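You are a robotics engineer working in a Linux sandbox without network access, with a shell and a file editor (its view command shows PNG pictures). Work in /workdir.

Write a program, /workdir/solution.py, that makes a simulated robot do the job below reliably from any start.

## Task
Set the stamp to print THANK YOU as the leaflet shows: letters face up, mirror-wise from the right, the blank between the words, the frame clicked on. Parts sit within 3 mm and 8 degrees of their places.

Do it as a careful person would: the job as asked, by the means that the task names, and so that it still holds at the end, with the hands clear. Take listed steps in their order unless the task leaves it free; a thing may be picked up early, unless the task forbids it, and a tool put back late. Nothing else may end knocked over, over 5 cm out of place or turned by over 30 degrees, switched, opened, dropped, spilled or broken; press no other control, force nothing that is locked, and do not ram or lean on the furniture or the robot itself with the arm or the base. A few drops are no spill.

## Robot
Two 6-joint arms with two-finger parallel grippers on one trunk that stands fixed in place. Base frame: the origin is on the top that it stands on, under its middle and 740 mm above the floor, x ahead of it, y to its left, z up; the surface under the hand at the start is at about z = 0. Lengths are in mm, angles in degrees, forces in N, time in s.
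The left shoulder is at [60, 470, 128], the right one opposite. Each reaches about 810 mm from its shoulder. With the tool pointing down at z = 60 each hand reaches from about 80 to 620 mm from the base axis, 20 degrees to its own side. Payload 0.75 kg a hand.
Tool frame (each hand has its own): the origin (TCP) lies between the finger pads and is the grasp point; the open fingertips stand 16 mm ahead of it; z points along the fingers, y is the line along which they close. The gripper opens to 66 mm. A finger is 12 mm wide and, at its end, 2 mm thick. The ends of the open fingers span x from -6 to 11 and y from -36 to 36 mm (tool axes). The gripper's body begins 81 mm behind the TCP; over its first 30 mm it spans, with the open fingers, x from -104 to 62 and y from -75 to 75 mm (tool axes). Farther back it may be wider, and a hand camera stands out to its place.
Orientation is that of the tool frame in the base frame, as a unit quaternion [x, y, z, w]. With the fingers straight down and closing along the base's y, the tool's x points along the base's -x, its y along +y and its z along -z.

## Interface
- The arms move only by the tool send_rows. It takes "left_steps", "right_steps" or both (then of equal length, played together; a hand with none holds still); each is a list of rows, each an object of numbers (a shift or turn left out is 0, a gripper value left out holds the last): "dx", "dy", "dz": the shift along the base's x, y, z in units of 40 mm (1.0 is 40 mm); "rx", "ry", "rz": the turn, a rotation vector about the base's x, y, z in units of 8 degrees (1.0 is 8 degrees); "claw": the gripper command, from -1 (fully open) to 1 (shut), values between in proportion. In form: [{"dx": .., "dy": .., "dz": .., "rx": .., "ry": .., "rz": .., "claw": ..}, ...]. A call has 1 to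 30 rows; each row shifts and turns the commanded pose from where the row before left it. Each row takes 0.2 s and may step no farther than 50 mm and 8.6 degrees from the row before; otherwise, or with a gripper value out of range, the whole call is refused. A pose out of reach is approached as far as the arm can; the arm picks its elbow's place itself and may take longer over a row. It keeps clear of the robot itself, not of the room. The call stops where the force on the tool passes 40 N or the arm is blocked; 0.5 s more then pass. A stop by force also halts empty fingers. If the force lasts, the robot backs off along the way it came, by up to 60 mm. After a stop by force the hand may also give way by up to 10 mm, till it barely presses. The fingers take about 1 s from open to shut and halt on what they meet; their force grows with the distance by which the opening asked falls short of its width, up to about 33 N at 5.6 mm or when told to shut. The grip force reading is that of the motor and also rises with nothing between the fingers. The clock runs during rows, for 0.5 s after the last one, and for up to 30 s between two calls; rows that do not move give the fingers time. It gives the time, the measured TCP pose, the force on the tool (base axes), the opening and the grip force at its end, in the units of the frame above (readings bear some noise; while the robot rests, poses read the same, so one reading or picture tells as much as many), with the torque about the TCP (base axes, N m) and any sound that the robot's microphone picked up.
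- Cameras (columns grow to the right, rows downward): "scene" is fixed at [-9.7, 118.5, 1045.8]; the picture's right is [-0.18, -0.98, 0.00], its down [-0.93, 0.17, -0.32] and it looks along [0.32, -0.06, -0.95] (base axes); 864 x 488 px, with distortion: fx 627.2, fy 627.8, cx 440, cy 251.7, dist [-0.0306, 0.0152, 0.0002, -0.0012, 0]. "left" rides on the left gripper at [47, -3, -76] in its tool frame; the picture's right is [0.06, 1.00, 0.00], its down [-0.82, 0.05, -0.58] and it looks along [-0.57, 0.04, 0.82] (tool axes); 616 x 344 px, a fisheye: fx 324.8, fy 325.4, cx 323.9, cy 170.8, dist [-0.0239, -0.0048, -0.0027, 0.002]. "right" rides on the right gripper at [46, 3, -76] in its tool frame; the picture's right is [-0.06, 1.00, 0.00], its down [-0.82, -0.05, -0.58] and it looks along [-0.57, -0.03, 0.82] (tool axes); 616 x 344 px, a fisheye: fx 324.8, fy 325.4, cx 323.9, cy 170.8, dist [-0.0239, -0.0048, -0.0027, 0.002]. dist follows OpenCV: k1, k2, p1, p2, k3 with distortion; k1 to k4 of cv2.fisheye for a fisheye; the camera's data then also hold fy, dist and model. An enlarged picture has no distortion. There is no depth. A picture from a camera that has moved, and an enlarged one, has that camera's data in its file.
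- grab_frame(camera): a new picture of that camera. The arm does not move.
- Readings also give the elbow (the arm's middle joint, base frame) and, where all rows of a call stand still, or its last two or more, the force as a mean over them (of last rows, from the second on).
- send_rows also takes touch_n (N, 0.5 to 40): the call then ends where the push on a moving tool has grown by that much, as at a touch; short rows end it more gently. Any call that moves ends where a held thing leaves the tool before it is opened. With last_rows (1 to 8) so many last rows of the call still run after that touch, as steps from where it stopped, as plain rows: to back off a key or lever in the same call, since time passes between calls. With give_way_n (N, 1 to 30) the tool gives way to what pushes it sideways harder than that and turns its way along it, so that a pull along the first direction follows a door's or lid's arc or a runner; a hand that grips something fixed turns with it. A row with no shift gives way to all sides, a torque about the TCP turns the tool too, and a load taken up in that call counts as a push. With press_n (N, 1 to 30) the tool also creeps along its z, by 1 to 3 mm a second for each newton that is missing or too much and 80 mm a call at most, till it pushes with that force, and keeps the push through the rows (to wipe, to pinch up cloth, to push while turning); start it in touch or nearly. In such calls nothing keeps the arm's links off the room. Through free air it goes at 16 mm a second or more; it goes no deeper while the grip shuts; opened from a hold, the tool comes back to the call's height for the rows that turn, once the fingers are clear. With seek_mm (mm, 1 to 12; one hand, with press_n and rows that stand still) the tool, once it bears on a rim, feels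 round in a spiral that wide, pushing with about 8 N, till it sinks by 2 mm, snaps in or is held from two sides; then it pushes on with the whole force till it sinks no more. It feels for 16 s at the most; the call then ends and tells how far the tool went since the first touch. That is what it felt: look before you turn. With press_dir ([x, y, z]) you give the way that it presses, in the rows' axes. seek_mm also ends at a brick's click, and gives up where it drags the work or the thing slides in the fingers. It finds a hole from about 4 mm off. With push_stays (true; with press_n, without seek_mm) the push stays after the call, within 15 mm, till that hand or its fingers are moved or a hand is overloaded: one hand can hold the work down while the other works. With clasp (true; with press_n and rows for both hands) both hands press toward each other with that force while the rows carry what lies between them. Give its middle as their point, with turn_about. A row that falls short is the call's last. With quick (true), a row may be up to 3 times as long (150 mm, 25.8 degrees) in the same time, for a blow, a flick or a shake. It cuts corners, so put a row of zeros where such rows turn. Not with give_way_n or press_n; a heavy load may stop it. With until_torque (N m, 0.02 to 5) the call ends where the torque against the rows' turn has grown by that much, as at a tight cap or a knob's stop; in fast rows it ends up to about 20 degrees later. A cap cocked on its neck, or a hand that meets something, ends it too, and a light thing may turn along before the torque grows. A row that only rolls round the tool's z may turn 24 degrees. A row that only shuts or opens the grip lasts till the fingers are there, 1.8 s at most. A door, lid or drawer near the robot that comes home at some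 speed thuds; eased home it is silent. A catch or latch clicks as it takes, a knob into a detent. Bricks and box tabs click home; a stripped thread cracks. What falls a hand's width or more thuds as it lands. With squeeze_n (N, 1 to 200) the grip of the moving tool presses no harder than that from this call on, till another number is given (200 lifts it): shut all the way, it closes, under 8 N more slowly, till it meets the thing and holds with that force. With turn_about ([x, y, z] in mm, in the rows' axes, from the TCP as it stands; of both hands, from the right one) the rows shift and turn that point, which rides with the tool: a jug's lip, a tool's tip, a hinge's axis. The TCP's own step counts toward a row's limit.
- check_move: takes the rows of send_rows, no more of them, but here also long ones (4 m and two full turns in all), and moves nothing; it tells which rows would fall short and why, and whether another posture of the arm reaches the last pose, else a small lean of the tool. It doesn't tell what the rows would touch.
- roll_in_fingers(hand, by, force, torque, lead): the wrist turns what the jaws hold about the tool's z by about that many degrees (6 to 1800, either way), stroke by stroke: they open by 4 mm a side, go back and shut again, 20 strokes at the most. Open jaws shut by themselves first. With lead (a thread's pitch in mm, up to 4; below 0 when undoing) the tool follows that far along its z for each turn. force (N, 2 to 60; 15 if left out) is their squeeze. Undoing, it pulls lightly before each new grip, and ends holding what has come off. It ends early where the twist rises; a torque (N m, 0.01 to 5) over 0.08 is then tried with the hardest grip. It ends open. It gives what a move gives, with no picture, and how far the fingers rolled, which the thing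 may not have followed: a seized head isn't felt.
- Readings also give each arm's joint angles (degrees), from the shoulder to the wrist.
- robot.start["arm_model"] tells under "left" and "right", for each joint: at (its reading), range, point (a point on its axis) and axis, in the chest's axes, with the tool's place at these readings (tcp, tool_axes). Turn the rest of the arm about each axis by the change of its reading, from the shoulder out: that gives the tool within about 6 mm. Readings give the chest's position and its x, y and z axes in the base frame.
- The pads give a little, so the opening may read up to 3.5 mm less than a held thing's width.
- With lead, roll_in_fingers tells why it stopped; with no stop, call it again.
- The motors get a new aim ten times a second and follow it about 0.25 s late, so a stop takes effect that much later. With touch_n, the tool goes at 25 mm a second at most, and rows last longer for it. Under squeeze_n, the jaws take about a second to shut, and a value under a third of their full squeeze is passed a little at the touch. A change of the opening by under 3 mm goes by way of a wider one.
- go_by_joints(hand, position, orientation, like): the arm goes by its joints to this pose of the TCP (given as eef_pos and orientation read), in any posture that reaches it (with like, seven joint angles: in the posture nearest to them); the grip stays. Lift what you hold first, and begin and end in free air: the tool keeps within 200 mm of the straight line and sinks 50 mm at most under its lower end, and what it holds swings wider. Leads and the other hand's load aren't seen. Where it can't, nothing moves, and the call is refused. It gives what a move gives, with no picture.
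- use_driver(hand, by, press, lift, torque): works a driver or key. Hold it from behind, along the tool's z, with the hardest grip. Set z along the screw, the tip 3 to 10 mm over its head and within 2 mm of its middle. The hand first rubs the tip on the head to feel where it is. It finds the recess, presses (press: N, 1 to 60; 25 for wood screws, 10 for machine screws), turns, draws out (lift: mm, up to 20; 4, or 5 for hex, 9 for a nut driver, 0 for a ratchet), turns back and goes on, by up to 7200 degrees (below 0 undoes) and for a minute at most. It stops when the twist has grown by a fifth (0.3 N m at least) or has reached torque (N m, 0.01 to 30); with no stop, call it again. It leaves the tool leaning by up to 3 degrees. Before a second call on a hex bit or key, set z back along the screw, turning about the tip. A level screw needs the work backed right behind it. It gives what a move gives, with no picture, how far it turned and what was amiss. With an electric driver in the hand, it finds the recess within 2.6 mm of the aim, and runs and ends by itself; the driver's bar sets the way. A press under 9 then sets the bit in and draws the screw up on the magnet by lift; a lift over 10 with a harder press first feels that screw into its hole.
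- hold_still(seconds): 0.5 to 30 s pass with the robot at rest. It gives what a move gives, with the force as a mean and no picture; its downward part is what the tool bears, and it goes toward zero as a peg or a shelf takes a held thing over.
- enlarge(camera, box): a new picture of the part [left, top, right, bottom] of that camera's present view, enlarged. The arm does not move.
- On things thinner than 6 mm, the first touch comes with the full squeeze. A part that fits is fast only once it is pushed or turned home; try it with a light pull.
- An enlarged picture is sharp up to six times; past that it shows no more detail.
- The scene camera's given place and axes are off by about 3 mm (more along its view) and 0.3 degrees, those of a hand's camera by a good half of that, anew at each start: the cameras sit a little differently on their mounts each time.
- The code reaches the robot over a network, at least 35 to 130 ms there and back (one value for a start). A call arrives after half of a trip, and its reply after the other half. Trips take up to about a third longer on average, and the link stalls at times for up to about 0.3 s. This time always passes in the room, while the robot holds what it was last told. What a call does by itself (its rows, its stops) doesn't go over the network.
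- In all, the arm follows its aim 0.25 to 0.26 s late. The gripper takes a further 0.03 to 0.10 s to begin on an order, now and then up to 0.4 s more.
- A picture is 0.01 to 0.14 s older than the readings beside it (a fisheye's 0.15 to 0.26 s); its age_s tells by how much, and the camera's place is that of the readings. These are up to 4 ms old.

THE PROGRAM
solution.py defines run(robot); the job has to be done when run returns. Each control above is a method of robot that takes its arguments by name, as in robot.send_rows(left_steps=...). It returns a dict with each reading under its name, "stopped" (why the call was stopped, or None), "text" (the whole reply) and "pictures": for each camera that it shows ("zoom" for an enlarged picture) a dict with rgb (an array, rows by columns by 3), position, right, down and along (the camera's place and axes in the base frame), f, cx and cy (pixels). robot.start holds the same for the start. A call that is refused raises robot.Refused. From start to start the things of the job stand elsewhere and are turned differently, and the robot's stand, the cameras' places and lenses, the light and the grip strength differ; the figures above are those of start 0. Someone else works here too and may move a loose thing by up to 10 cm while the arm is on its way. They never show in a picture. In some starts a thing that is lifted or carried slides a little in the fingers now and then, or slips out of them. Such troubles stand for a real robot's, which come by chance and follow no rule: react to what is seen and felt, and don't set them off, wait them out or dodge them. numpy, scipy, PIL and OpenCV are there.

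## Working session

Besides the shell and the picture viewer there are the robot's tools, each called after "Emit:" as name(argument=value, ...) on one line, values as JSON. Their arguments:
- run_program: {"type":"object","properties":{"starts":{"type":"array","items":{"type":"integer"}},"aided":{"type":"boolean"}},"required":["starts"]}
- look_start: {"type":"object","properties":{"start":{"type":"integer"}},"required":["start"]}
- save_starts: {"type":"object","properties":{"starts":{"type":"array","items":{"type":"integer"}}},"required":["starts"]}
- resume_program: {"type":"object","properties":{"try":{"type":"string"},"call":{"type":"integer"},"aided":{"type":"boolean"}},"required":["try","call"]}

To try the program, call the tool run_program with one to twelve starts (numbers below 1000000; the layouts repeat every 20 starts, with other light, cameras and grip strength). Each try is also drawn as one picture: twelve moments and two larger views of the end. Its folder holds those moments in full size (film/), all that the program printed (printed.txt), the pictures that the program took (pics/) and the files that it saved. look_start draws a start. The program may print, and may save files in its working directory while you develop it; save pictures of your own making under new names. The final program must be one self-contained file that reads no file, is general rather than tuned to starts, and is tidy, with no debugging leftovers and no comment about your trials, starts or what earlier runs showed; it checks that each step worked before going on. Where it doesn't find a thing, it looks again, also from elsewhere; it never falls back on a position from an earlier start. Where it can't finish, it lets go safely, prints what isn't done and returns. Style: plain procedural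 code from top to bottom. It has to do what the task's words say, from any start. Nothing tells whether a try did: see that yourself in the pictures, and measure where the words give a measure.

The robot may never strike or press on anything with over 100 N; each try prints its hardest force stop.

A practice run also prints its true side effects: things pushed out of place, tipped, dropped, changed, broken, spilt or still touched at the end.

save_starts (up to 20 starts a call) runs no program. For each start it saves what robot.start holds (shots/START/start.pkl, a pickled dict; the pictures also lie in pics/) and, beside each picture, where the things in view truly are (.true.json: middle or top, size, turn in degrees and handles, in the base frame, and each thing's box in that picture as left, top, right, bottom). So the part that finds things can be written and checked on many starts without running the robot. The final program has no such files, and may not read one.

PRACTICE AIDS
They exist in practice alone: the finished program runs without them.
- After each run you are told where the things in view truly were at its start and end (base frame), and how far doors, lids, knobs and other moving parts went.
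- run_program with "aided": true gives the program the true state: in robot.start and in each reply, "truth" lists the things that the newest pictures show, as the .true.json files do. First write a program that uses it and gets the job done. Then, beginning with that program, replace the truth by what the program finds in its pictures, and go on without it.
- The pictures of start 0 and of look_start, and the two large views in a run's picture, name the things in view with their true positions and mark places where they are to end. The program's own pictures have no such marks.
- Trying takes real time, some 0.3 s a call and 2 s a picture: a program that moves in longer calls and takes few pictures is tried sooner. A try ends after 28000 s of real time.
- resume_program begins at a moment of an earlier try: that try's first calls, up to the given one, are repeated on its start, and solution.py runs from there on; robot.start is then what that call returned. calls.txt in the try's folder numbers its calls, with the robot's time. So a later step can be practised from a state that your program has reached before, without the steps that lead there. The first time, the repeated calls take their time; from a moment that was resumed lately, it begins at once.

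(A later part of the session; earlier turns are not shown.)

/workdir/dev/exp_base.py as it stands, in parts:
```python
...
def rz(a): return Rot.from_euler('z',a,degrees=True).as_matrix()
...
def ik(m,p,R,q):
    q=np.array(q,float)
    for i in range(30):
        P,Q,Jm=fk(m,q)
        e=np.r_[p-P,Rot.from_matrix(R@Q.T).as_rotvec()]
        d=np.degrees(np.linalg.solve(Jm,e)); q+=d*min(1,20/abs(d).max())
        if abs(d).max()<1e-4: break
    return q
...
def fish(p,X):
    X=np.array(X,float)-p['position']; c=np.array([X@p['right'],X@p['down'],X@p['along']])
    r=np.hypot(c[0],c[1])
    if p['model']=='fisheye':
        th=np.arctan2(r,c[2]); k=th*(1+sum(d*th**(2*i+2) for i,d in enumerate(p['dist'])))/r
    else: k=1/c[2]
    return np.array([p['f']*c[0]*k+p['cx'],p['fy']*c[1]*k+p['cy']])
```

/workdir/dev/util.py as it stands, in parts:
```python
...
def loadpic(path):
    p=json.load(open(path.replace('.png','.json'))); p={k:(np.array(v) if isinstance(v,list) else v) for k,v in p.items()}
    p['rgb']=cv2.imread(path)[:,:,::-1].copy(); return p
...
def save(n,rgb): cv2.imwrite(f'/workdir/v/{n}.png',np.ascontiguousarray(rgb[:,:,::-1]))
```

Emit:
run_program(starts=[4], aided=true)

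```text
start 4: the program ran to its end; ended at 125 s after 137 calls; force stops 0; side effects: none; picture: runs/004_start4/film.png
truly, at the start (base frame, mm): letter holder middle [282.0, -25.0, 25.0], turned -90.0 degrees; letter t block middle [88.0, -111.0, 15.0], turned -133.0 degrees; letter h block middle [392.0, 157.0, 24.0], turned -157.0 degrees; letter a block middle [377.0, -182.0, 24.0], turned 171.0 degrees; letter n block middle [177.0, 215.0, 15.0], turned 122.0 degrees; letter k block middle [448.0, -222.0, 24.0], turned 164.0 degrees; blank spacer block middle [187.0, -75.0, 13.0], turned 134.0 degrees; letter y block middle [182.0, 42.0, 10.0], turned 90.0 degrees; letter o block middle [449.0, -155.0, 24.0], turned -166.0 degrees; letter u block middle [360.0, 308.0, 15.0], turned 33.0 degrees; retaining frame middle [385.0, -25.0, 20.0], turned -90.0 degrees; letter s block middle [275.0, 235.0, 24.0], turned -99.0 degrees; letter l block middle [340.0, -235.0, 24.0], turned 94.0 degrees; letter e block middle [275.0, -285.0, 24.0], turned -84.0 degrees; stamp project board middle [340.0, -25.0, 9.0], turned -90.0 degrees; stamp leaflet middle [608.0, -91.0, 133.0], turned -92.0 degrees
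truly, at the end (base frame, mm): letter holder middle [282.0, -25.0, 25.0], turned -90.0 degrees; letter t block middle [88.0, -111.0, 15.0], turned -133.0 degrees; letter h block middle [392.0, 157.0, 24.0], turned -157.0 degrees; letter a block middle [377.0, -182.0, 24.0], turned 171.0 degrees; letter n block middle [177.0, 215.0, 15.0], turned 122.0 degrees; letter k block middle [448.0, -222.0, 24.0], turned 164.0 degrees; blank spacer block middle [187.0, -75.0, 13.0], turned 134.0 degrees; letter y block middle [182.0, 42.0, 10.0], turned 90.0 degrees; letter o block middle [449.0, -155.0, 24.0], turned -166.0 degrees; letter u block middle [360.0, 308.0, 15.0], turned 33.0 degrees; retaining frame middle [385.0, -25.0, 20.0], turned -90.0 degrees; letter l block middle [340.0, -235.0, 24.0], turned 94.0 degrees; letter e block middle [275.0, -285.0, 24.0], turned -84.0 degrees; letter s block middle [275.0, 235.0, 24.0], turned -99.0 degrees; stamp project board middle [340.0, -25.0, 9.0], turned -90.0 degrees; stamp leaflet middle [608.0, -91.0, 133.0], turned -92.0 degrees
```

```bash
cd /workdir; cat > dev/a1.py <<'EOF'
import pickle,numpy as np,sys,glob
sys.path.insert(0,'dev'); from exp_base import *
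np.set_printoptions(precision=2,suppress=True,linewidth=200)
M=pickle.load(open('shots/4/start.pkl','rb'))['arm_model']
log=pickle.load(open(sorted(glob.glob('runs/*/log.pkl'))[-1],'rb'))
out={}
for e in log:
    if e[0]=='pic' or not e[0]: continue
    tag,h,p,R,r=e; m=M[h]
    q=np.array(r[h+'_joint angles'])[J]
    qc=ik(m,p,R,q)
    qm=ik(m,np.array(r[h+'_eef_pos']),Rot.from_quat(r[h+'_orientation']).as_matrix(),q)
    out.setdefault(tag,[]).append((qm,qc-qm))
for t,v in out.items():
    print(t,v[0][0]); print(np.array([x[1] for x in v]).T)
EOF
python3 dev/a1.py
```

```text
s1 [ 63.39  31.97  67.52  -1.63  84.55 154.28]
[[-0.22 -0.06 -0.21 -0.21 -0.57 -0.8  -0.74 -0.91 -0.64 -0.96 -0.94 -0.78 -0.4  -0.16 -0.   -0.12 -0.13 -0.11 -0.25 -0.3 ]
 [-0.58 -0.39 -0.3  -0.25 -0.86 -1.35 -1.51 -1.59 -1.71 -1.76 -1.7  -1.76 -1.21 -0.82 -0.28 -0.21 -0.23 -0.21 -0.2  -0.25]
 [ 0.95  1.    1.09  1.02  0.64  0.31 -0.19  0.04  0.44  0.27  0.18  0.33  0.69  1.28  0.81  1.05  1.1   0.85  1.12  1.13]
 [ 1.35  1.3   1.45  1.52  0.87  1.03  1.09  1.34  0.99  1.23  1.32  1.06  1.38  1.31  1.01  1.13  1.21  1.37  1.45  1.44]
 [-1.42 -1.39 -1.6  -1.45 -1.99 -1.98 -1.36 -1.6  -1.85 -1.83 -1.66 -1.73 -1.55 -1.96 -1.69 -1.81 -1.63 -1.56 -1.73 -1.66]
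 [-0.3  -0.46 -0.39 -0.23 -0.9  -0.84 -1.05 -0.94 -0.85 -1.12 -1.09 -0.95 -0.44 -0.64 -0.25 -0.39 -0.34 -0.27 -0.35 -0.71]]
s2 [66.83 27.35 76.88  0.27 77.99 68.55]
[[ 0.34  0.04  0.09  0.13 -0.31 -0.57 -0.49 -0.48 -0.26 -0.32 -0.42 -0.28  0.13  0.4   0.27  0.16  0.11  0.23  0.18  0.32]
 [ 0.5   1.    1.23  1.04  0.52  0.05 -0.22 -0.4  -0.28 -0.3  -0.31 -0.2   0.31  0.85  1.35  1.21  1.2   1.07  1.09  1.17]
 [-1.11 -1.41 -1.26 -1.01 -1.44 -1.7  -2.12 -1.74 -1.96 -2.04 -1.86 -2.07 -1.62 -1.31 -1.36 -1.19 -1.12 -1.01 -0.85 -0.99]
 [ 0.35  0.61  0.59  0.62  0.29  0.49  0.3   0.38 -0.11  0.23  0.34  0.13  0.45  0.2   0.24  0.49  0.53  0.46  0.55  0.6 ]
 [ 0.52  0.96  0.64  0.73  0.59  0.46  0.76  0.3   0.58  0.63  0.57  0.86  0.83  1.03  1.02  0.92  0.9   0.54  0.49  0.67]
 [ 0.05 -0.16 -0.08 -0.36 -0.41 -0.97 -0.53 -0.7  -0.16 -0.33 -0.81 -0.29 -0.03  0.32  0.2  -0.07 -0.33 -0.06  0.01 -0.17]]
s3 [ 62.2   30.86  68.84   3.61  83.43 -27.8 ]
[[ 0.44  0.86  0.74  0.7   0.32  0.08  0.18  0.34  0.31  0.38  0.25  0.39  0.77  0.8   0.85  0.8   0.84  0.73  0.8   0.87]
 [ 0.3   0.41  0.37  0.49 -0.11 -0.68 -1.1  -1.37 -1.5  -1.65 -1.63 -1.25 -0.74 -0.2   0.28  0.48  0.62  0.54  0.66  0.54]
 [-0.15 -0.03  0.05 -0.08 -0.41 -0.19 -0.29 -0.23 -0.07  0.24  0.3  -0.05  0.32  0.45  0.15 -0.29 -0.33 -0.32 -0.42 -0.4 ]
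 [-1.3  -1.27 -1.08 -0.81 -1.29 -1.27 -1.47 -1.39 -1.47 -1.34 -1.5  -1.6  -1.24 -1.33 -1.41 -1.18 -1.27 -0.93 -1.22 -1.08]
 [-0.68 -0.51 -0.53 -0.53 -1.06 -1.16 -1.   -0.99 -1.14 -1.37 -1.52 -1.28 -0.96 -1.25 -0.9  -0.58 -0.36 -0.33 -0.43 -0.43]
 [ 0.96  0.91  0.63  0.5   0.02  0.07  0.03  0.31  0.51  0.38  0.34  0.49  0.83  0.95  0.61  0.8   0.87  0.42  0.73  0.74]]
s4 [ 39.88   5.03 107.58   1.88  68.71  35.57]
[[ 0.36  0.79  0.75  0.64  0.31 -0.01  0.11 -0.03  0.13  0.05  0.21  0.02  0.41  0.67  0.54  0.61  0.63  0.75  0.73  0.83]
 [ 0.57  1.13  1.5   1.39  0.81  0.32  0.15  0.25  0.29  0.16  0.27  0.13  0.72  1.19  1.38  1.43  1.42  1.34  1.6   1.51]
 [-0.36 -0.55 -0.48 -0.49 -0.81 -0.91 -1.05 -1.33 -1.14 -1.2  -1.33 -0.99 -0.71 -0.39 -0.53 -0.59 -0.58 -0.51 -0.68 -0.37]
 [-0.33 -0.31 -0.1  -0.14 -0.49 -0.31 -0.52 -0.39 -0.46 -0.52 -0.86 -0.6  -0.45 -0.24 -0.05 -0.17 -0.09 -0.13 -0.   -0.13]
 [-0.03  0.27  0.21  0.14 -0.25 -0.33 -0.24  0.05 -0.08 -0.08  0.07 -0.41 -0.02 -0.14  0.08  0.28  0.19  0.03  0.23  0.05]
 [ 0.54  0.46  0.39  0.26  0.12  0.01  0.38 -0.1   0.47  0.13  0.49 -0.06  0.79  0.55  0.17  0.55  0.26  0.68  0.45  0.43]]
s5 [ 65.64  43.32  46.56  -1.3   94.37 155.78]
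[[-0.12 -0.2  -0.22 -0.35 -0.77 -0.77 -0.76 -0.81 -0.78 -0.64 -0.77 -0.64 -0.25 -0.14 -0.3  -0.12 -0.12 -0.2  -0.13 -0.1 ]
 [-0.04 -0.46 -0.17 -0.68 -1.19 -1.52 -1.99 -2.45 -2.31 -2.66 -2.67 -2.76 -2.26 -1.79 -1.22 -0.85 -0.57 -0.67 -0.53 -0.24]
 [ 0.68  1.37  1.05  1.72  1.36  1.06  1.69  1.49  1.65  2.33  1.8   1.83  2.37  2.23  1.77  1.85  1.62  1.67  1.25  0.86]
 [ 1.17  1.27  1.41  1.45  1.08  1.05  1.1   1.15  1.28  0.96  1.19  1.05  1.22  1.24  1.34  1.18  1.19  1.49  1.43  1.24]
 [-1.66 -2.07 -1.68 -2.18 -2.48 -2.   -2.69 -2.45 -2.18 -2.74 -2.5  -2.6  -2.24 -2.33 -1.9  -1.79 -1.7  -1.87 -1.77 -1.42]
 [-0.14 -0.06 -0.01 -0.06 -0.73 -0.89 -0.71 -0.84 -0.78 -0.52 -0.48 -0.56  0.08  0.33  0.13  0.2   0.19 -0.3  -0.16 -0.12]]
```

```bash
cd /workdir; python3 -c "
import sys; sys.path.insert(0,'dev'); from util import *
log=pickle.load(open('runs/004_start4/log.pkl','rb'))
P=[e for e in log if e[0]=='pic']
L=[e[3]['rgb'] for e in P if e[2]=='L']; G=[e[3]['rgb'] for e in P if e[2]=='grip']
save('a',np.hstack(L)); save('b',np.hstack([g[:,150:720] for g in G]))
print([e[3]['f'] for e in P if e[2]=='L'])
"
```

```text
[1273.1, 862.8]
```

View /workdir/v/a.png

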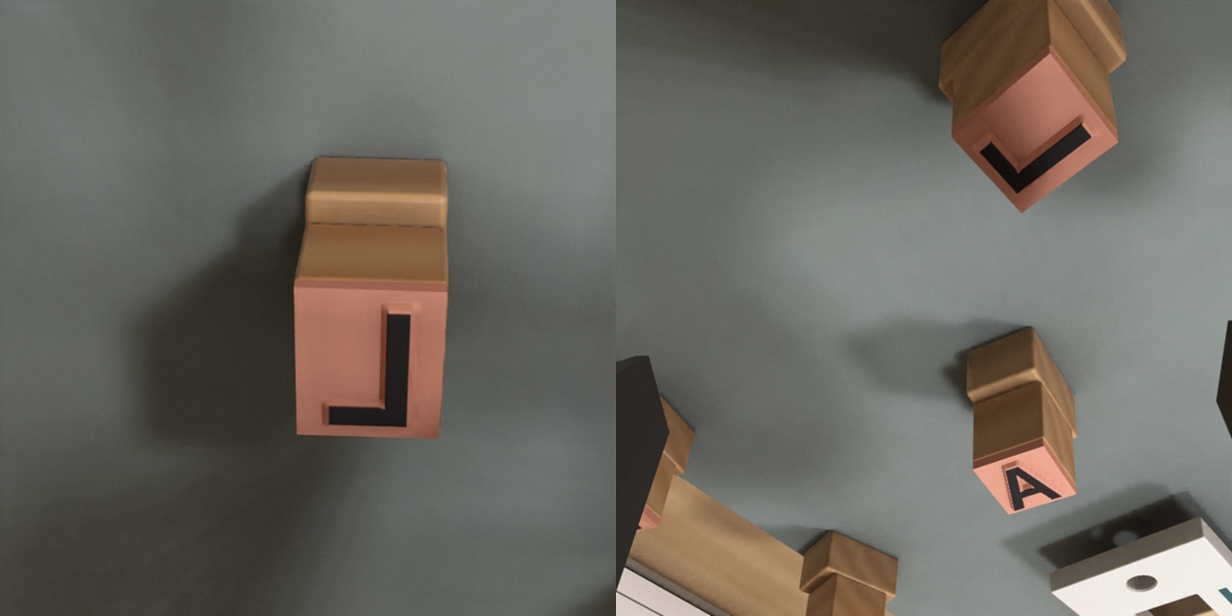

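View /workdir/v/b.png

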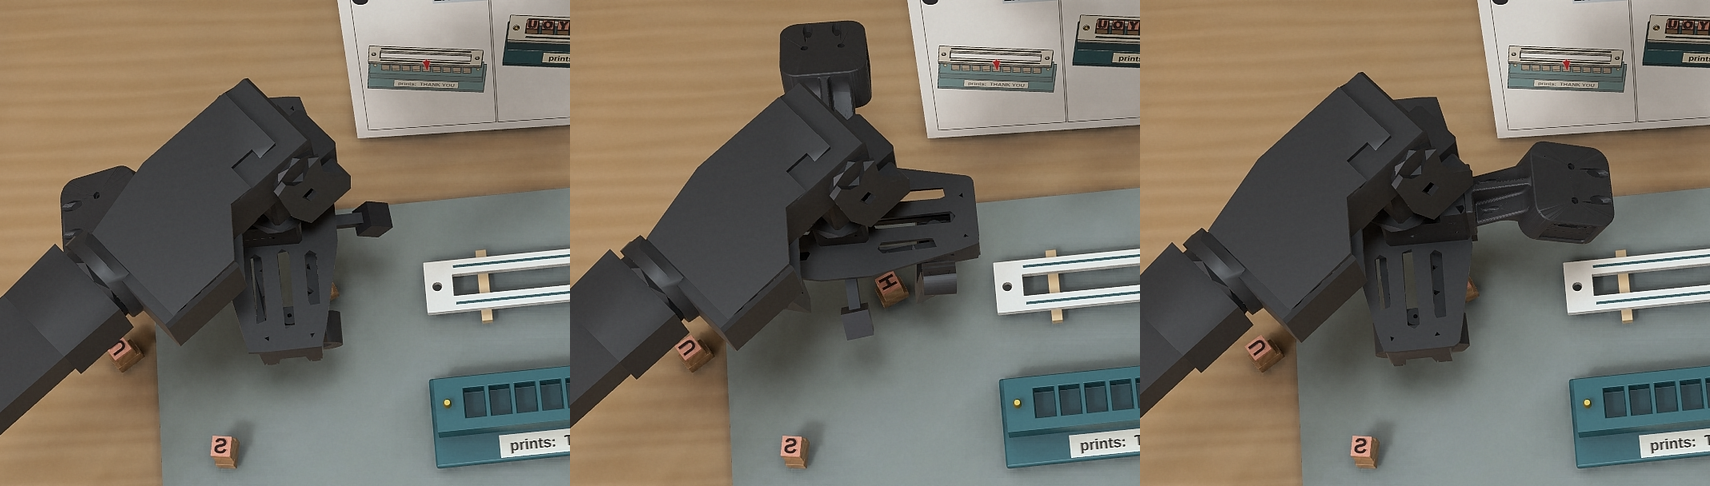

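```bash
cd /workdir; cat > dev/vis0.py <<'EOF'
import numpy as np, cv2
from scipy.spatial.transform import Rotation as Rot
EX,EY,EZ=np.eye(3)
def pose(R=np.eye(3),p=(0,0,0)):
    T=np.eye(4); T[:3,:3]=R; T[:3,3]=p; return T
def rotv(v): return Rot.from_rotvec(v,degrees=True).as_matrix()
def apply(T,X): return np.asarray(X)@T[:3,:3].T+T[:3,3]
inv=np.linalg.inv
def prep(p):
    T=pose(Rot.from_matrix(np.array([p['right'],p['down'],p['along']]).T).as_matrix(),p['position'])
    return dict(rgb=p['rgb'],img=p['rgb'].astype(np.float32),cam=T,f=p['f'],c=np.array([p['cx'],p['cy']]))
def project(pic,X):
    c=(np.asarray(X)-pic['cam'][:3,3])@pic['cam'][:3,:3]
    return pic['f']*c[...,:2]/np.maximum(c[...,2:],1)+pic['c']
def edge(a,b,n1,n2,r=0,step=1.5,w=1,n=None,tag=0):
    a,b,n1,n2=(np.array(v,float) for v in (a,b,n1,n2))
    L=np.linalg.norm(b-a); d=(b-a)/L; trim=r+.4
    n=n or max(1,int(round((round(L)-2*round(trim))/step)))
    t=trim+(L-2*trim)*(np.arange(n)+.5)/n
    P=a+t[:,None]*d-r*(n1+n2)
    return np.hstack([P,np.tile(np.r_[d,n1,n2,r,w,tag],(n,1))])
def hidden(P,eye,boxes):
    out=np.zeros(len(P),bool)
    for T,lo,hi in boxes:
        A=(P-T[:3,3])@T[:3,:3]; d=(eye-T[:3,3])@T[:3,:3]-A
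        d[abs(d)<1e-9]=1e-9
        t0,t1=(lo-A)/d,(hi-A)/d
        out|=np.maximum(np.minimum(t0,t1).max(1),0)<np.minimum(np.maximum(t0,t1).min(1),1)
    return out
def outline(E,eye):
    v=eye-E[:,:3]; v/=np.linalg.norm(v,axis=1)[:,None]
    d,n1,n2,r=E[:,3:6],E[:,6:9],E[:,9:12],E[:,12:13]
    f1,f2=(n1*v).sum(1),(n2*v).sum(1)
    s=np.cross(d,v); s/=np.linalg.norm(s,axis=1)[:,None]+1e-9
    s*=np.sign((s*(n1+n2)).sum(1))[:,None]
    crease=(f1>0)&(f2>0)
    P=E[:,:3]+r*np.where(crease[:,None],(n1+n2)*.7071,s)
    return P,(np.maximum(f1,f2)>.03)&~(crease&(np.minimum(f1,f2)<.12)),crease
def profiles(pic,uv,nrm,reach,step,length):
    img=pic['img']
    if step>1.2:
        key=('blur',round(np.log2(step)*2))
        if key not in pic: pic[key]=cv2.GaussianBlur(img,(0,0),.55*2**(key[1]/2))
        img=pic[key]
    t=np.arange(-reach-1,reach+2)*step
    tan=np.stack([-nrm[:,1],nrm[:,0]],1)
    acc=0
    for k in (-.4,-.2,0,.2,.4):
        g=((uv+tan*k*length[:,None])[:,None]+nrm[:,None]*t[None,:,None]).astype(np.float32)
        acc=acc+cv2.remap(img,g[...,0],g[...,1],cv2.INTER_LINEAR,borderMode=cv2.BORDER_REPLICATE)/5
    g=(acc[:,2:]-acc[:,:-2])/(acc.mean((1,2))[:,None,None]+25)
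    lum=g.mean(2)
    return np.sqrt(lum**2+4*((g-lum[...,None])**2).mean(2))
def match(pic,model,T,sigma,others=()):
    E=model['edges']; eye=apply(inv(T),pic['cam'][:3,3])
    P,ok,crease=outline(E,eye)
    ok&=~hidden(P,eye,model['boxes'])
    W=apply(T,P); uv=project(pic,W); h,w=pic['img'].shape[:2]
    ok&=(uv>3).all(1)&(uv<[w-4,h-4]).all(1)
    if others: ok&=~hidden(W,pic['cam'][:3,3],others)
    if 'mask' in pic: ok[ok]&=~pic['mask'][uv[ok,1].astype(int),uv[ok,0].astype(int)]
    idx=np.flatnonzero(ok)
    if len(idx)<6: return None
    W,uv=W[idx],uv[idx]
    tan=project(pic,W+E[idx,3:6]@T[:3,:3].T*.1)-uv; ln=np.linalg.norm(tan,axis=1)+1e-9
    nrm=np.stack([tan[:,1],-tan[:,0]],1)/ln[:,None]
    scale=pic['f']/np.median((W-pic['cam'][:3,3])@pic['cam'][:3,2])
    s=max(sigma*scale,1.); step=max(.7,s/4); reach=int(np.ceil(2.5*s/step))
    g=profiles(pic,uv,nrm,reach,step,ln*15)
    t=np.arange(-reach,reach+1)*step
    st=g**2/(g**2+.05**2)*g**.25
    peak=np.zeros_like(g,bool); peak[:,1:-1]=(g[:,1:-1]>=g[:,:-2])&(g[:,1:-1]>g[:,2:])
    val=st*peak*np.exp(-.5*(t/s)**2)
    k=np.clip(val.argmax(1),1,len(t)-2); i=np.arange(len(k))
    a,b,c=g[i,k-1],g[i,k],g[i,k+1]
    off=t[k]+step*np.clip(.5*(a-c)/np.minimum(a-2*b+c,-1e-6),-.5,.5)
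    q=(b**2/(b**2+.05**2))*(val[i,k]>0)
    return dict(idx=idx,W=W,uv=uv,nrm=nrm,off=off,w=q*E[idx,13],q=q,s=s,scale=scale,crease=crease[idx])
def jac(pic,m,centre):
    R=pic['cam'][:3,:3]; c=(m['W']-pic['cam'][:3,3])@R; n=m['nrm']
    g=np.c_[n,-(n*c[:,:2]).sum(1)/c[:,2]]*(pic['f']/c[:,2:])@R.T
    return np.c_[g,np.cross(m['W']-centre,g)*np.pi/180]
def fit(pic,model,T,sigmas=(2,1.5,1,.7,.4,.3,.2,.15),prior=(10,10,10,5,5,10),others=()):
    T0=T.copy(); T=T.copy()
    for sg in sigmas:
        m=match(pic,model,T,sg,others)
        if m is None: return T,0,None
        A=jac(pic,m,T[:3,3]); x=np.zeros(6)
        back=np.r_[T0[:3,3]-T[:3,3],Rot.from_matrix(T0[:3,:3]@T[:3,:3].T).as_rotvec(degrees=True)]
        Pw=np.diag(1/np.array(prior,float)**2)
        for it in range(5):
            w=m['w']/(1+((m['off']-A@x)/(m['s']*(1 if it<2 else .5)))**2)**2/m['s']**2*.5
            x=np.linalg.solve(A.T@(A*w[:,None])+Pw,A.T@(w*m['off'])+Pw@back)
        T=pose(rotv(x[3:])@T[:3,:3],T[:3,3]+x[:3])
    m['res']=m['off']-A@x
    return T,float((m['w']*np.exp(-.5*(m['res']/max(1,.15*m['scale']))**2)).sum()/model['edges'][m['idx'],13].sum()),m
def rect(x0,x1,y0,y1,z,side=1,**kw):
    f=lambda n: EZ if side==0 else side*n
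    return [edge((x0,y0,z),(x1,y0,z),EZ,f(-EY),**kw),edge((x0,y1,z),(x1,y1,z),EZ,f(EY),**kw),edge((x0,y0,z),(x0,y1,z),EZ,f(-EX),**kw),edge((x1,y0,z),(x1,y1,z),EZ,f(EX),**kw)]
def box_edges(lo,hi,skip=(),**kw):
    out=[]; b=np.array([lo,hi],float); I=np.eye(3)
    for k in range(3):
        i,j=(k+1)%3,(k+2)%3
        for si in (0,1):
            for sj in (0,1):
                if ('bottom' in skip and ((i==2 and si==0) or (j==2 and sj==0))) or ('top' in skip and ((i==2 and si==1) or (j==2 and sj==1))): continue
                a=b[0].copy(); a[i]=b[si,i]; a[j]=b[sj,j]; c=a.copy(); c[k]=b[1,k]
                out.append(edge(a,c,I[i]*(2*si-1),I[j]*(2*sj-1),**kw))
    return out
def solid(lo,hi,e=.1): return (np.eye(4),np.array(lo,float)+e,np.array(hi,float)-e)
HP=dict(pitch=18.8,pw=8.05,pl=11.5,bl=104,bw=20,step=17.5,ll=60,l0=-39.5,l1=-22.5,y0=-44,y1=24,L=108,th=8,r=2,lz=0)
def holder(P=HP):
    g=type('P',(),P); e=[]
    for k in range(-4,5): e+=rect(k*g.pitch-g.pw,k*g.pitch+g.pw,-g.pl,g.pl,0,side=0,n=6,tag=1)
    e+=box_edges((-g.bl,-g.bw,-g.step),(g.bl,g.bw,0),skip=('bottom',),step=4,tag=2)
    e+=rect(-g.ll,g.ll,g.l0,g.l1,-g.step+g.lz,side=0,step=3,tag=3)
    e+=box_edges((-g.L,g.y0,-g.step-g.th),(g.L,g.y1,-g.step),r=g.r,step=6,w=.4,tag=4)
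    return dict(edges=np.vstack(e),boxes=[solid((-g.bl,-g.bw,-g.step),(g.bl,g.bw,0)),solid((-g.L,g.y0,-g.step-g.th),(g.L,g.y1,-g.step),.7)])
BP=dict(fx=7,fy=10.5,fz=12,hx=7,hy=7,hz=26,px=6.9,py=6.9,pz=28,rf=.8,rh=.6)
def block(P=BP,blank=False):
    g=type('P',(),P)
    e=box_edges((-g.fx,-g.fy,0),(g.fx,g.fy,g.fz),r=g.rf,n=8,tag=1)+box_edges((-g.hx,-g.hy,g.fz),(g.hx,g.hy,g.hz),r=g.rh,n=8,skip=('bottom',) if blank else ('bottom','top'),tag=2)
    B=[solid((-g.fx,-g.fy,0),(g.fx,g.fy,g.fz),.35),solid((-g.hx,-g.hy,0),(g.hx,g.hy,g.hz),.3)]
    if not blank:
        e+=rect(-g.px,g.px,-g.py,g.py,g.pz,n=10,tag=3); B.append(solid((-g.px,-g.py,g.hz-1),(g.px,g.py,g.pz),.05))
    return dict(edges=np.vstack(e),boxes=B)
def draw(pic,m,k=1):
    im=cv2.resize(pic['rgb'],None,fx=k,fy=k,interpolation=cv2.INTER_CUBIC)
    if m is None: return im
    for uv,n,o,q,r in zip(m['uv'],m['nrm'],m['off'],m['q'],m['res']):
        u=(uv+n*(o-r)+.5)*k-.5
        cv2.circle(im,(int(u[0]*16),int(u[1]*16)),16,(0,255,0) if q>.4 and abs(r)<1.5 else (255,0,0),-1,cv2.LINE_AA,4)
    return im
EOF
cat > dev/a3.py <<'EOF'
import sys; sys.path.insert(0,'dev'); from util import *; from vis0 import *
import itertools
H=holder()
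T0=pose(rz(-90),[292,-25,34.5])
def teal(pic):
    a=pic['img']+5; return (np.log(a[...,1]/a[...,0])>.3)&(a[...,1]>20)
def dark(pic):
    a=pic['img']+3; m=(a.max(2)<95)&(a[...,0]>a[...,1]*.97)&(a[...,0]<a[...,2]*1.35)
    return cv2.dilate(cv2.morphologyEx(m.astype(np.uint8),cv2.MORPH_OPEN,np.ones((9,9))),np.ones((9,9)))>0
def search(pic,T0,span=12):
    best=[]
    for dx in np.arange(-span,span+1,6):
        for dy in np.arange(-span,span+1,6):
            T=T0.copy(); T[:2,3]+=dx,dy
            T,s,m=fit(pic,H,T,sigmas=(3,2.5,2,1.5,1,.5,.3))
            best.append((s,T))
    s,T=max(best,key=lambda x:x[0])
    return fit(pic,H,T,sigmas=(.5,.3,.2,.2,.15))
if __name__=='__main__':
    log=pickle.load(open('runs/004_start4/log.pkl','rb'))
    ims=[]; last=None; data=[]
    for e in log:
        if e[0]!='pic': r=e[4]; continue
        if not e[2].startswith('s'): continue
        pic=prep(e[3]); pic['mask']=dark(pic)
        if e[2]!=last: T,s,m=search(pic,T0); last=e[2]
        else: T,s,m=fit(pic,H,T)
        h=e[1]; tool=pose(Rot.from_quat(r[h+'_orientation']).as_matrix(),r[h+'_eef_pos'])
        true=T0@inv(T)@tool
        print(e[2],round(s,2),tool[:3,3],'dp',true[:3,3]-tool[:3,3],'dR',Rot.from_matrix(true[:3,:3]@tool[:3,:3].T).as_rotvec(degrees=True),'camera in tool',(inv(tool)@pic['cam'])[:3,3])
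        if len(data)%5==0: ims.append(draw(pic,m))
        data.append((pic,T))
    save('a',np.hstack(ims[:3])); pickle.dump([({k:v for k,v in p.items() if isinstance(k,str)},T) for p,T in data],open('/tmp/hd.pkl','wb'))
EOF
time python3 dev/a3.py
```

```text
s1 0.79 [262.5 -34.5  87.7] dp [ 2.04  6.23 -0.12] dR [-1.35 -4.51  3.25] camera in tool [ 46.39   3.19 -75.17]
s1 0.85 [285.5 -35.   95.7] dp [1.79 6.23 0.87] dR [-1.3  -4.55  3.24] camera in tool [ 46.     3.08 -75.08]
s1 0.79 [317.  -34.5 121.9] dp [1.27 6.54 2.44] dR [-1.52 -4.77  2.94] camera in tool [ 46.57   2.76 -75.1 ]
s1 0.82 [292.7 -34.1 112.5] dp [2.07 6.21 1.25] dR [-1.38 -4.63  3.05] camera in tool [ 46.34   2.64 -74.95]
s1 0.52 [261.5 -34.3  88.3] dp [-1.33  2.67 -4.36] dR [-1.48 -8.7   3.14] camera in tool [ 46.37   3.15 -74.97]
s2 0.78 [222.4 -35.8  81.3] dp [ 2.03  5.54 -0.62] dR [-0.94 -4.42  3.6 ] camera in tool [ 46.49   2.55 -75.07]
s2 0.8 [245.6 -34.3  89.5] dp [1.48 6.16 0.26] dR [-1.23 -4.6   3.4 ] camera in tool [ 45.98   2.71 -75.14]
s2 0.69 [277.3 -31.1 115.1] dp [-1.13  7.18  2.28] dR [-1.26 -5.65  3.31] camera in tool [ 46.36   2.5  -75.38]
s2 0.8 [253.  -31.4 105.6] dp [1.23 6.41 0.96] dR [-1.22 -4.55  3.31] camera in tool [ 46.15   2.4  -74.95]
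s2 0.68 [223.8 -36.3  82.5] dp [ 2.13  3.27 -0.6 ] dR [-0.95 -4.77  3.57] camera in tool [ 46.27   2.42 -75.05]
s3 0.85 [257.8 -32.5  90.1] dp [ 2.03  4.4  -1.43] dR [-1.33 -4.27  3.29] camera in tool [ 46.53   2.16 -75.05]
s3 0.73 [283.2 -32.1  96.9] dp [ 1.64  7.37 -0.71] dR [-1.61 -4.46  3.1 ] camera in tool [ 46.58   2.44 -74.91]
s3 0.7 [314.1 -32.9 124.1] dp [1.3  8.45 0.14] dR [-1.6  -4.47  2.82] camera in tool [ 46.8    2.58 -75.36]
s3 0.86 [288.3 -32.6 112.4] dp [2.28 5.15 0.06] dR [-1.53 -4.51  3.07] camera in tool [ 46.92   2.47 -75.23]
s3 0.63 [257.8 -33.6  89.1] dp [-0.75  0.66 -1.31] dR [-1.1  -6.67  3.28] camera in tool [ 46.66   2.62 -75.22]
s5 0.66 [260.4 -15.9  87.1] dp [10.12  9.67  0.13] dR [ 1.57 -0.83  0.88] camera in tool [ 46.61  -3.63 -75.65]
s5 0.67 [286.3 -16.7  95.2] dp [ 9.18  7.68 -0.03] dR [ 2.72 -0.88  1.07] camera in tool [ 46.27  -3.08 -75.23]
s5 0.64 [319.3 -15.7 121.8] dp [ 8.91 11.45  0.69] dR [-0.08 -0.42  1.99] camera in tool [ 46.27  -3.65 -75.65]
s5 0.82 [294.  -17.7 111.9] dp [ 9.24  5.29 -0.27] dR [ 2.7  -0.91  1.15] camera in tool [ 46.14  -3.41 -75.93]
s5 0.85 [261.8 -15.1  86.7] dp [9.56 5.33 0.02] dR [ 2.9  -0.98  0.86] camera in tool [ 46.39  -3.7  -76.07]
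real	0m4.201s
user	0m3.561s
sys	0m0.761s
```

View /workdir/v/a.png

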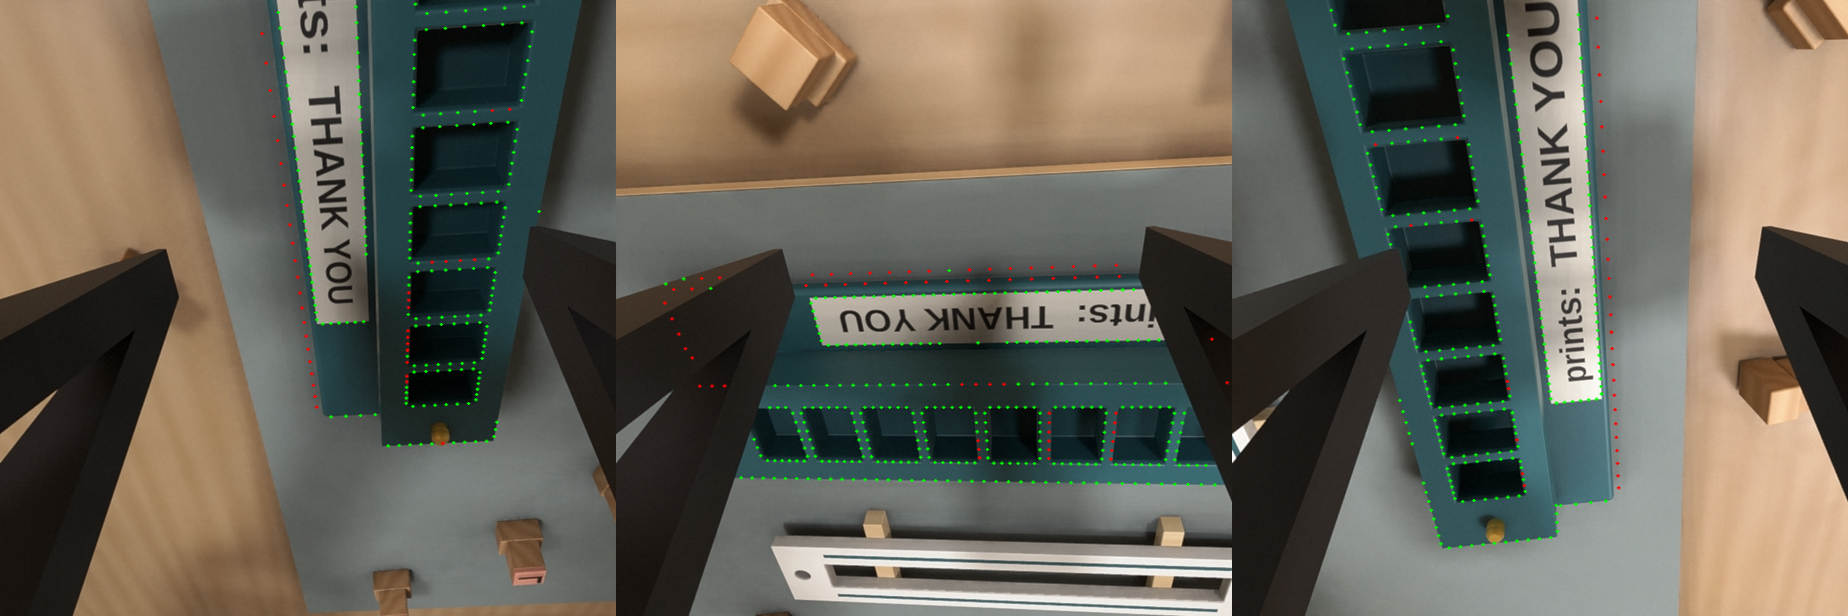

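```bash
cd /workdir; cat > dev/dimfit.py <<'EOF'
import sys; sys.path.insert(0,'dev'); from util import *; from vis0 import *
def dimfit(data,build,P,free,sig=(.6,.5,.4,.3,.2,.2,.15,.15),verbose=True):
    P=dict(P); Ts=[d[1] for d in data]
    for sg in sig:
        n=len(free); Hh=np.eye(n)*.3; bb=np.zeros(n); sc=[]
        for i,d in enumerate(data):
            pic=d[0]; kw=d[2] if len(d)>2 else {}
            M=build(P,**kw); alt=[build({**P,k:P[k]+.01},**kw) for k in free]
            Ts[i],s,m=fit(pic,M,Ts[i],sigmas=(sg,sg)); sc.append(s)
            m=match(pic,M,Ts[i],sg); A=jac(pic,m,Ts[i][:3,3]); eye=apply(inv(Ts[i]),pic['cam'][:3,3])
            Bm=np.array([((project(pic,apply(Ts[i],outline(a['edges'],eye)[0][m['idx']]))-m['uv'])*m['nrm']).sum(1)/.01 if len(a['edges'])==len(M['edges']) else 0*m['off'] for a in alt]).T
            w=m['w']/(1+(m['off']/m['s'])**2)**2
            AW=A.T*w; S=np.linalg.solve(AW@A+1e-6*np.eye(6),AW@np.c_[Bm,m['off']]); Rr=np.c_[Bm,m['off']]-A@S
            Hh+=(Rr[:,:n].T*w)@Rr[:,:n]; bb+=(Rr[:,:n].T*w)@Rr[:,n]
        x=np.linalg.solve(Hh,bb)
        for k,v in zip(free,x): P[k]+=v
    print({k:round(float(P[k]),2) for k in free},np.round(sc,2)); return P,Ts
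if __name__=='__main__':
    data=pickle.load(open('/tmp/hd.pkl','rb'))
    data=[d for i,d in enumerate(data) if i not in (4,7,9,11,12,14,15,16,17)]
    P=dict(HP); P.update(y0=-42,y1=25.5)
    for f,T in (('runs/002_start3/pics/007_zoom.png',pose(rz(170),[243,44,34.5])@pose(p=(-2.5,10,0))),('runs/003_start4/pics/001_zoom.png',pose(rz(-90),[290,-22.4,34.5])),('runs/003_start4/pics/002_zoom.png',pose(rz(-90),[290,-22.4,34.5]))):
        pic=prep(loadpic(f)); T,s,m=fit(pic,holder(P),T); print(s,T[:3,3]); data.append((pic,T))
    P,Ts=dimfit(data,holder,P,['pitch','pw','pl','bw','step','ll','l0','l1','y0','y1','L','th','lz'],sig=(1,1,.7,.5,.4,.3,.2,.2,.15,.15))
    print([T[:3,3] for T in Ts[-3:]])
    pic=data[-3][0]; T,s,m=fit(pic,holder(P),Ts[-3],sigmas=(.2,)); a=draw(pic,m)
    log=pickle.load(open('runs/004_start4/log.pkl','rb'))
    L=[e[3] for e in log if e[0]=='pic' and e[2]=='L']
    bd=[]
    for p,T0 in ((L[0],pose(rz(94),[340,-235,9])),(L[1],pose(rz(94),[340,-235,9])),(loadpic('runs/002_start3/pics/011_zoom.png'),pose(rz(-99),[277,223,9])),(loadpic('runs/002_start3/pics/009_zoom.png'),pose(rz(52+90)@rotv([0,90,0]),[192,-54,7])@pose(p=(0,0,-14.5))),(loadpic('runs/002_start3/pics/008_zoom.png'),pose(rz(-52),[453,-3,9]))):
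        pic=prep(p); best=[]
        for dx in range(-12,13,3):
            for dy in range(-12,13,3):
                T=T0.copy(); T[:2,3]+=dx,dy
                T,s,m=fit(pic,block(),T,sigmas=(1.5,1.2,1,.7,.4,.3),prior=(10,10,5,5,5,10)); best.append((s,T))
        s,T=max(best,key=lambda x:x[0]); print(s,T[:3,3]); bd.append((pic,T))
    P,Ts=dimfit(bd,block,BP,['fy','fz','hx','hy','px','py','pz','rf','rh'],sig=(.4,.3,.2,.2,.15,.15,.1,.1))
    ims=[]
    for (pic,_),T in zip(bd,Ts):
        T,s,m=fit(pic,block(P),T,sigmas=(.1,)); im=draw(pic,m); u=project(pic,apply(T,[0,0,14])).astype(int); im=np.pad(im,((200,200),(200,200),(0,0))); ims.append(im[u[1]+30:u[1]+370,u[0]+70:u[0]+330])
    save('a',np.vstack([np.pad(a,((0,0),(0,1300-864),(0,0))),np.hstack(ims)]))
EOF
time python3 dev/dimfit.py
```

```text
0.8562372326527659 [239.73  37.39  37.38]
0.8902134161904791 [289.18 -22.1   35.43]
0.8786358348120984 [289.51 -22.25  34.48]
{'pitch': 18.84, 'pw': 7.92, 'pl': 11.49, 'bw': 20.02, 'step': 19.0, 'll': 60.15, 'l0': -39.54, 'l1': -22.41, 'y0': -42.12, 'y1': 26.05, 'L': 108.47, 'th': 5.11, 'lz': 1.37} [0.88 0.92 0.88 0.88 0.85 0.85 0.87 0.92 0.91 0.86 0.92 0.93 0.9  0.9 ]
[array([241.12,  36.02,  36.59]), array([289.67, -22.14,  33.68]), array([290.01, -22.35,  32.63])]
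0.7854842794180475 [ 336.45 -235.31    6.95]
0.6535030668747744 [ 338.61 -233.92    8.71]
0.640159603488658 [277.6  222.34   9.94]
0.5478768880967402 [204.94 -67.06   6.79]
0.7257773822005705 [452.93  -2.34  10.21]
{'fy': 10.54, 'fz': 12.24, 'hx': 6.92, 'hy': 6.88, 'px': 6.86, 'py': 6.9, 'pz': 28.54, 'rf': 0.74, 'rh': -0.68} [0.79 0.63 0.75 0.58 0.73]
real	0m12.285s
user	0m12.085s
sys	0m0.344s
```

View /workdir/v/a.png

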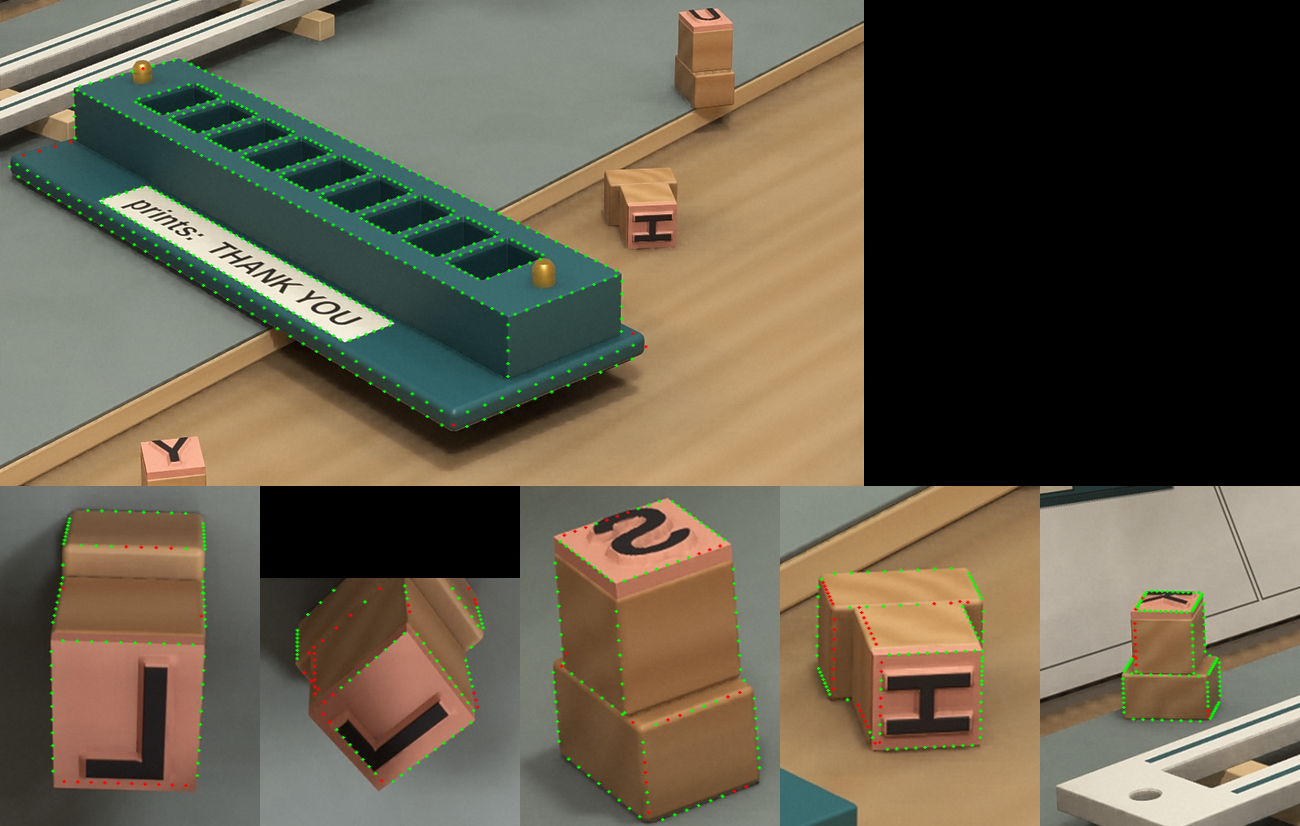

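```bash
cd /workdir; cat > dev/a4.py <<'EOF'
import sys; sys.path.insert(0,'dev'); from dimfit import *
log=pickle.load(open('runs/004_start4/log.pkl','rb'))
L=[e[3] for e in log if e[0]=='pic' and e[2]=='L']
bd=[]; P=dict(BP); P.update(hy=7.8,py=7.7,pz=28,fz=12)
for p,T0 in ((L[0],pose(rz(94),[340,-235,9])),(L[1],pose(rz(94),[340,-235,9])),(loadpic('runs/002_start3/pics/011_zoom.png'),pose(rz(-99),[277,223,9])),(loadpic('runs/002_start3/pics/009_zoom.png'),pose(rz(52+90)@rotv([0,90,0]),[192,-54,7])@pose(p=(0,0,-14.5))),(loadpic('runs/002_start3/pics/008_zoom.png'),pose(rz(-52),[453,-3,9]))):
    pic=prep(p); best=[]
    for dx in range(-9,10,3):
        for dy in range(-9,10,3):
            T=T0.copy(); T[:2,3]+=dx,dy
            T,s,m=fit(pic,block(P),T,sigmas=(1.5,1.2,1,.7,.4,.3),prior=(10,10,5,5,5,10)); best.append((s,T))
    s,T=max(best,key=lambda x:x[0]); print(s,T[:3,3]); bd.append((pic,T))
P,Ts=dimfit(bd,block,P,['fy','fz','hx','hy','px','py','pz'],sig=(.6,.5,.4,.3,.2,.2))
P,Ts=dimfit([(b[0],T) for b,T in zip(bd,Ts)],block,P,['fy','fz','hx','hy','px','py','pz','rf','rh'],sig=(.2,.2,.15,.15,.1,.1))
ims=[]
for (pic,_),T in zip(bd,Ts):
    T,s,m=fit(pic,block(P),T,sigmas=(.1,)); im=draw(pic,m); u=project(pic,apply(T,[0,0,14])).astype(int); im=np.pad(im,((200,200),(200,200),(0,0))); ims.append(im[u[1]+20:u[1]+380,u[0]+70:u[0]+330]); print(T[:3,3])
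save('a',cv2.resize(np.hstack(ims),None,fx=1.4,fy=1.4))
EOF
python3 dev/a4.py
```

```text
0.8877526022059521 [ 336.5  -235.28    6.89]
0.6842355183444725 [ 338.43 -233.94    8.51]
0.7626787583924503 [281.76 219.57   7.39]
0.6373065373730793 [204.79 -66.97   6.86]
0.695655461148196 [453.5   -2.89   9.78]
{'fy': 10.58, 'fz': 11.73, 'hx': 6.99, 'hy': 7.59, 'px': 6.88, 'py': 7.71, 'pz': 27.35} [0.9  0.75 0.84 0.7  0.77]
{'fy': 10.6, 'fz': 11.69, 'hx': 6.96, 'hy': 7.51, 'px': 6.98, 'py': 7.83, 'pz': 27.77, 'rf': 0.19, 'rh': -0.24} [0.89 0.76 0.84 0.68 0.77]
[ 337.04 -235.23    5.7 ]
[ 338.9  -233.02    6.88]
[283.59 218.36   6.44]
[211.26 -76.08   1.86]
[462.4   -9.94   5.34]
```

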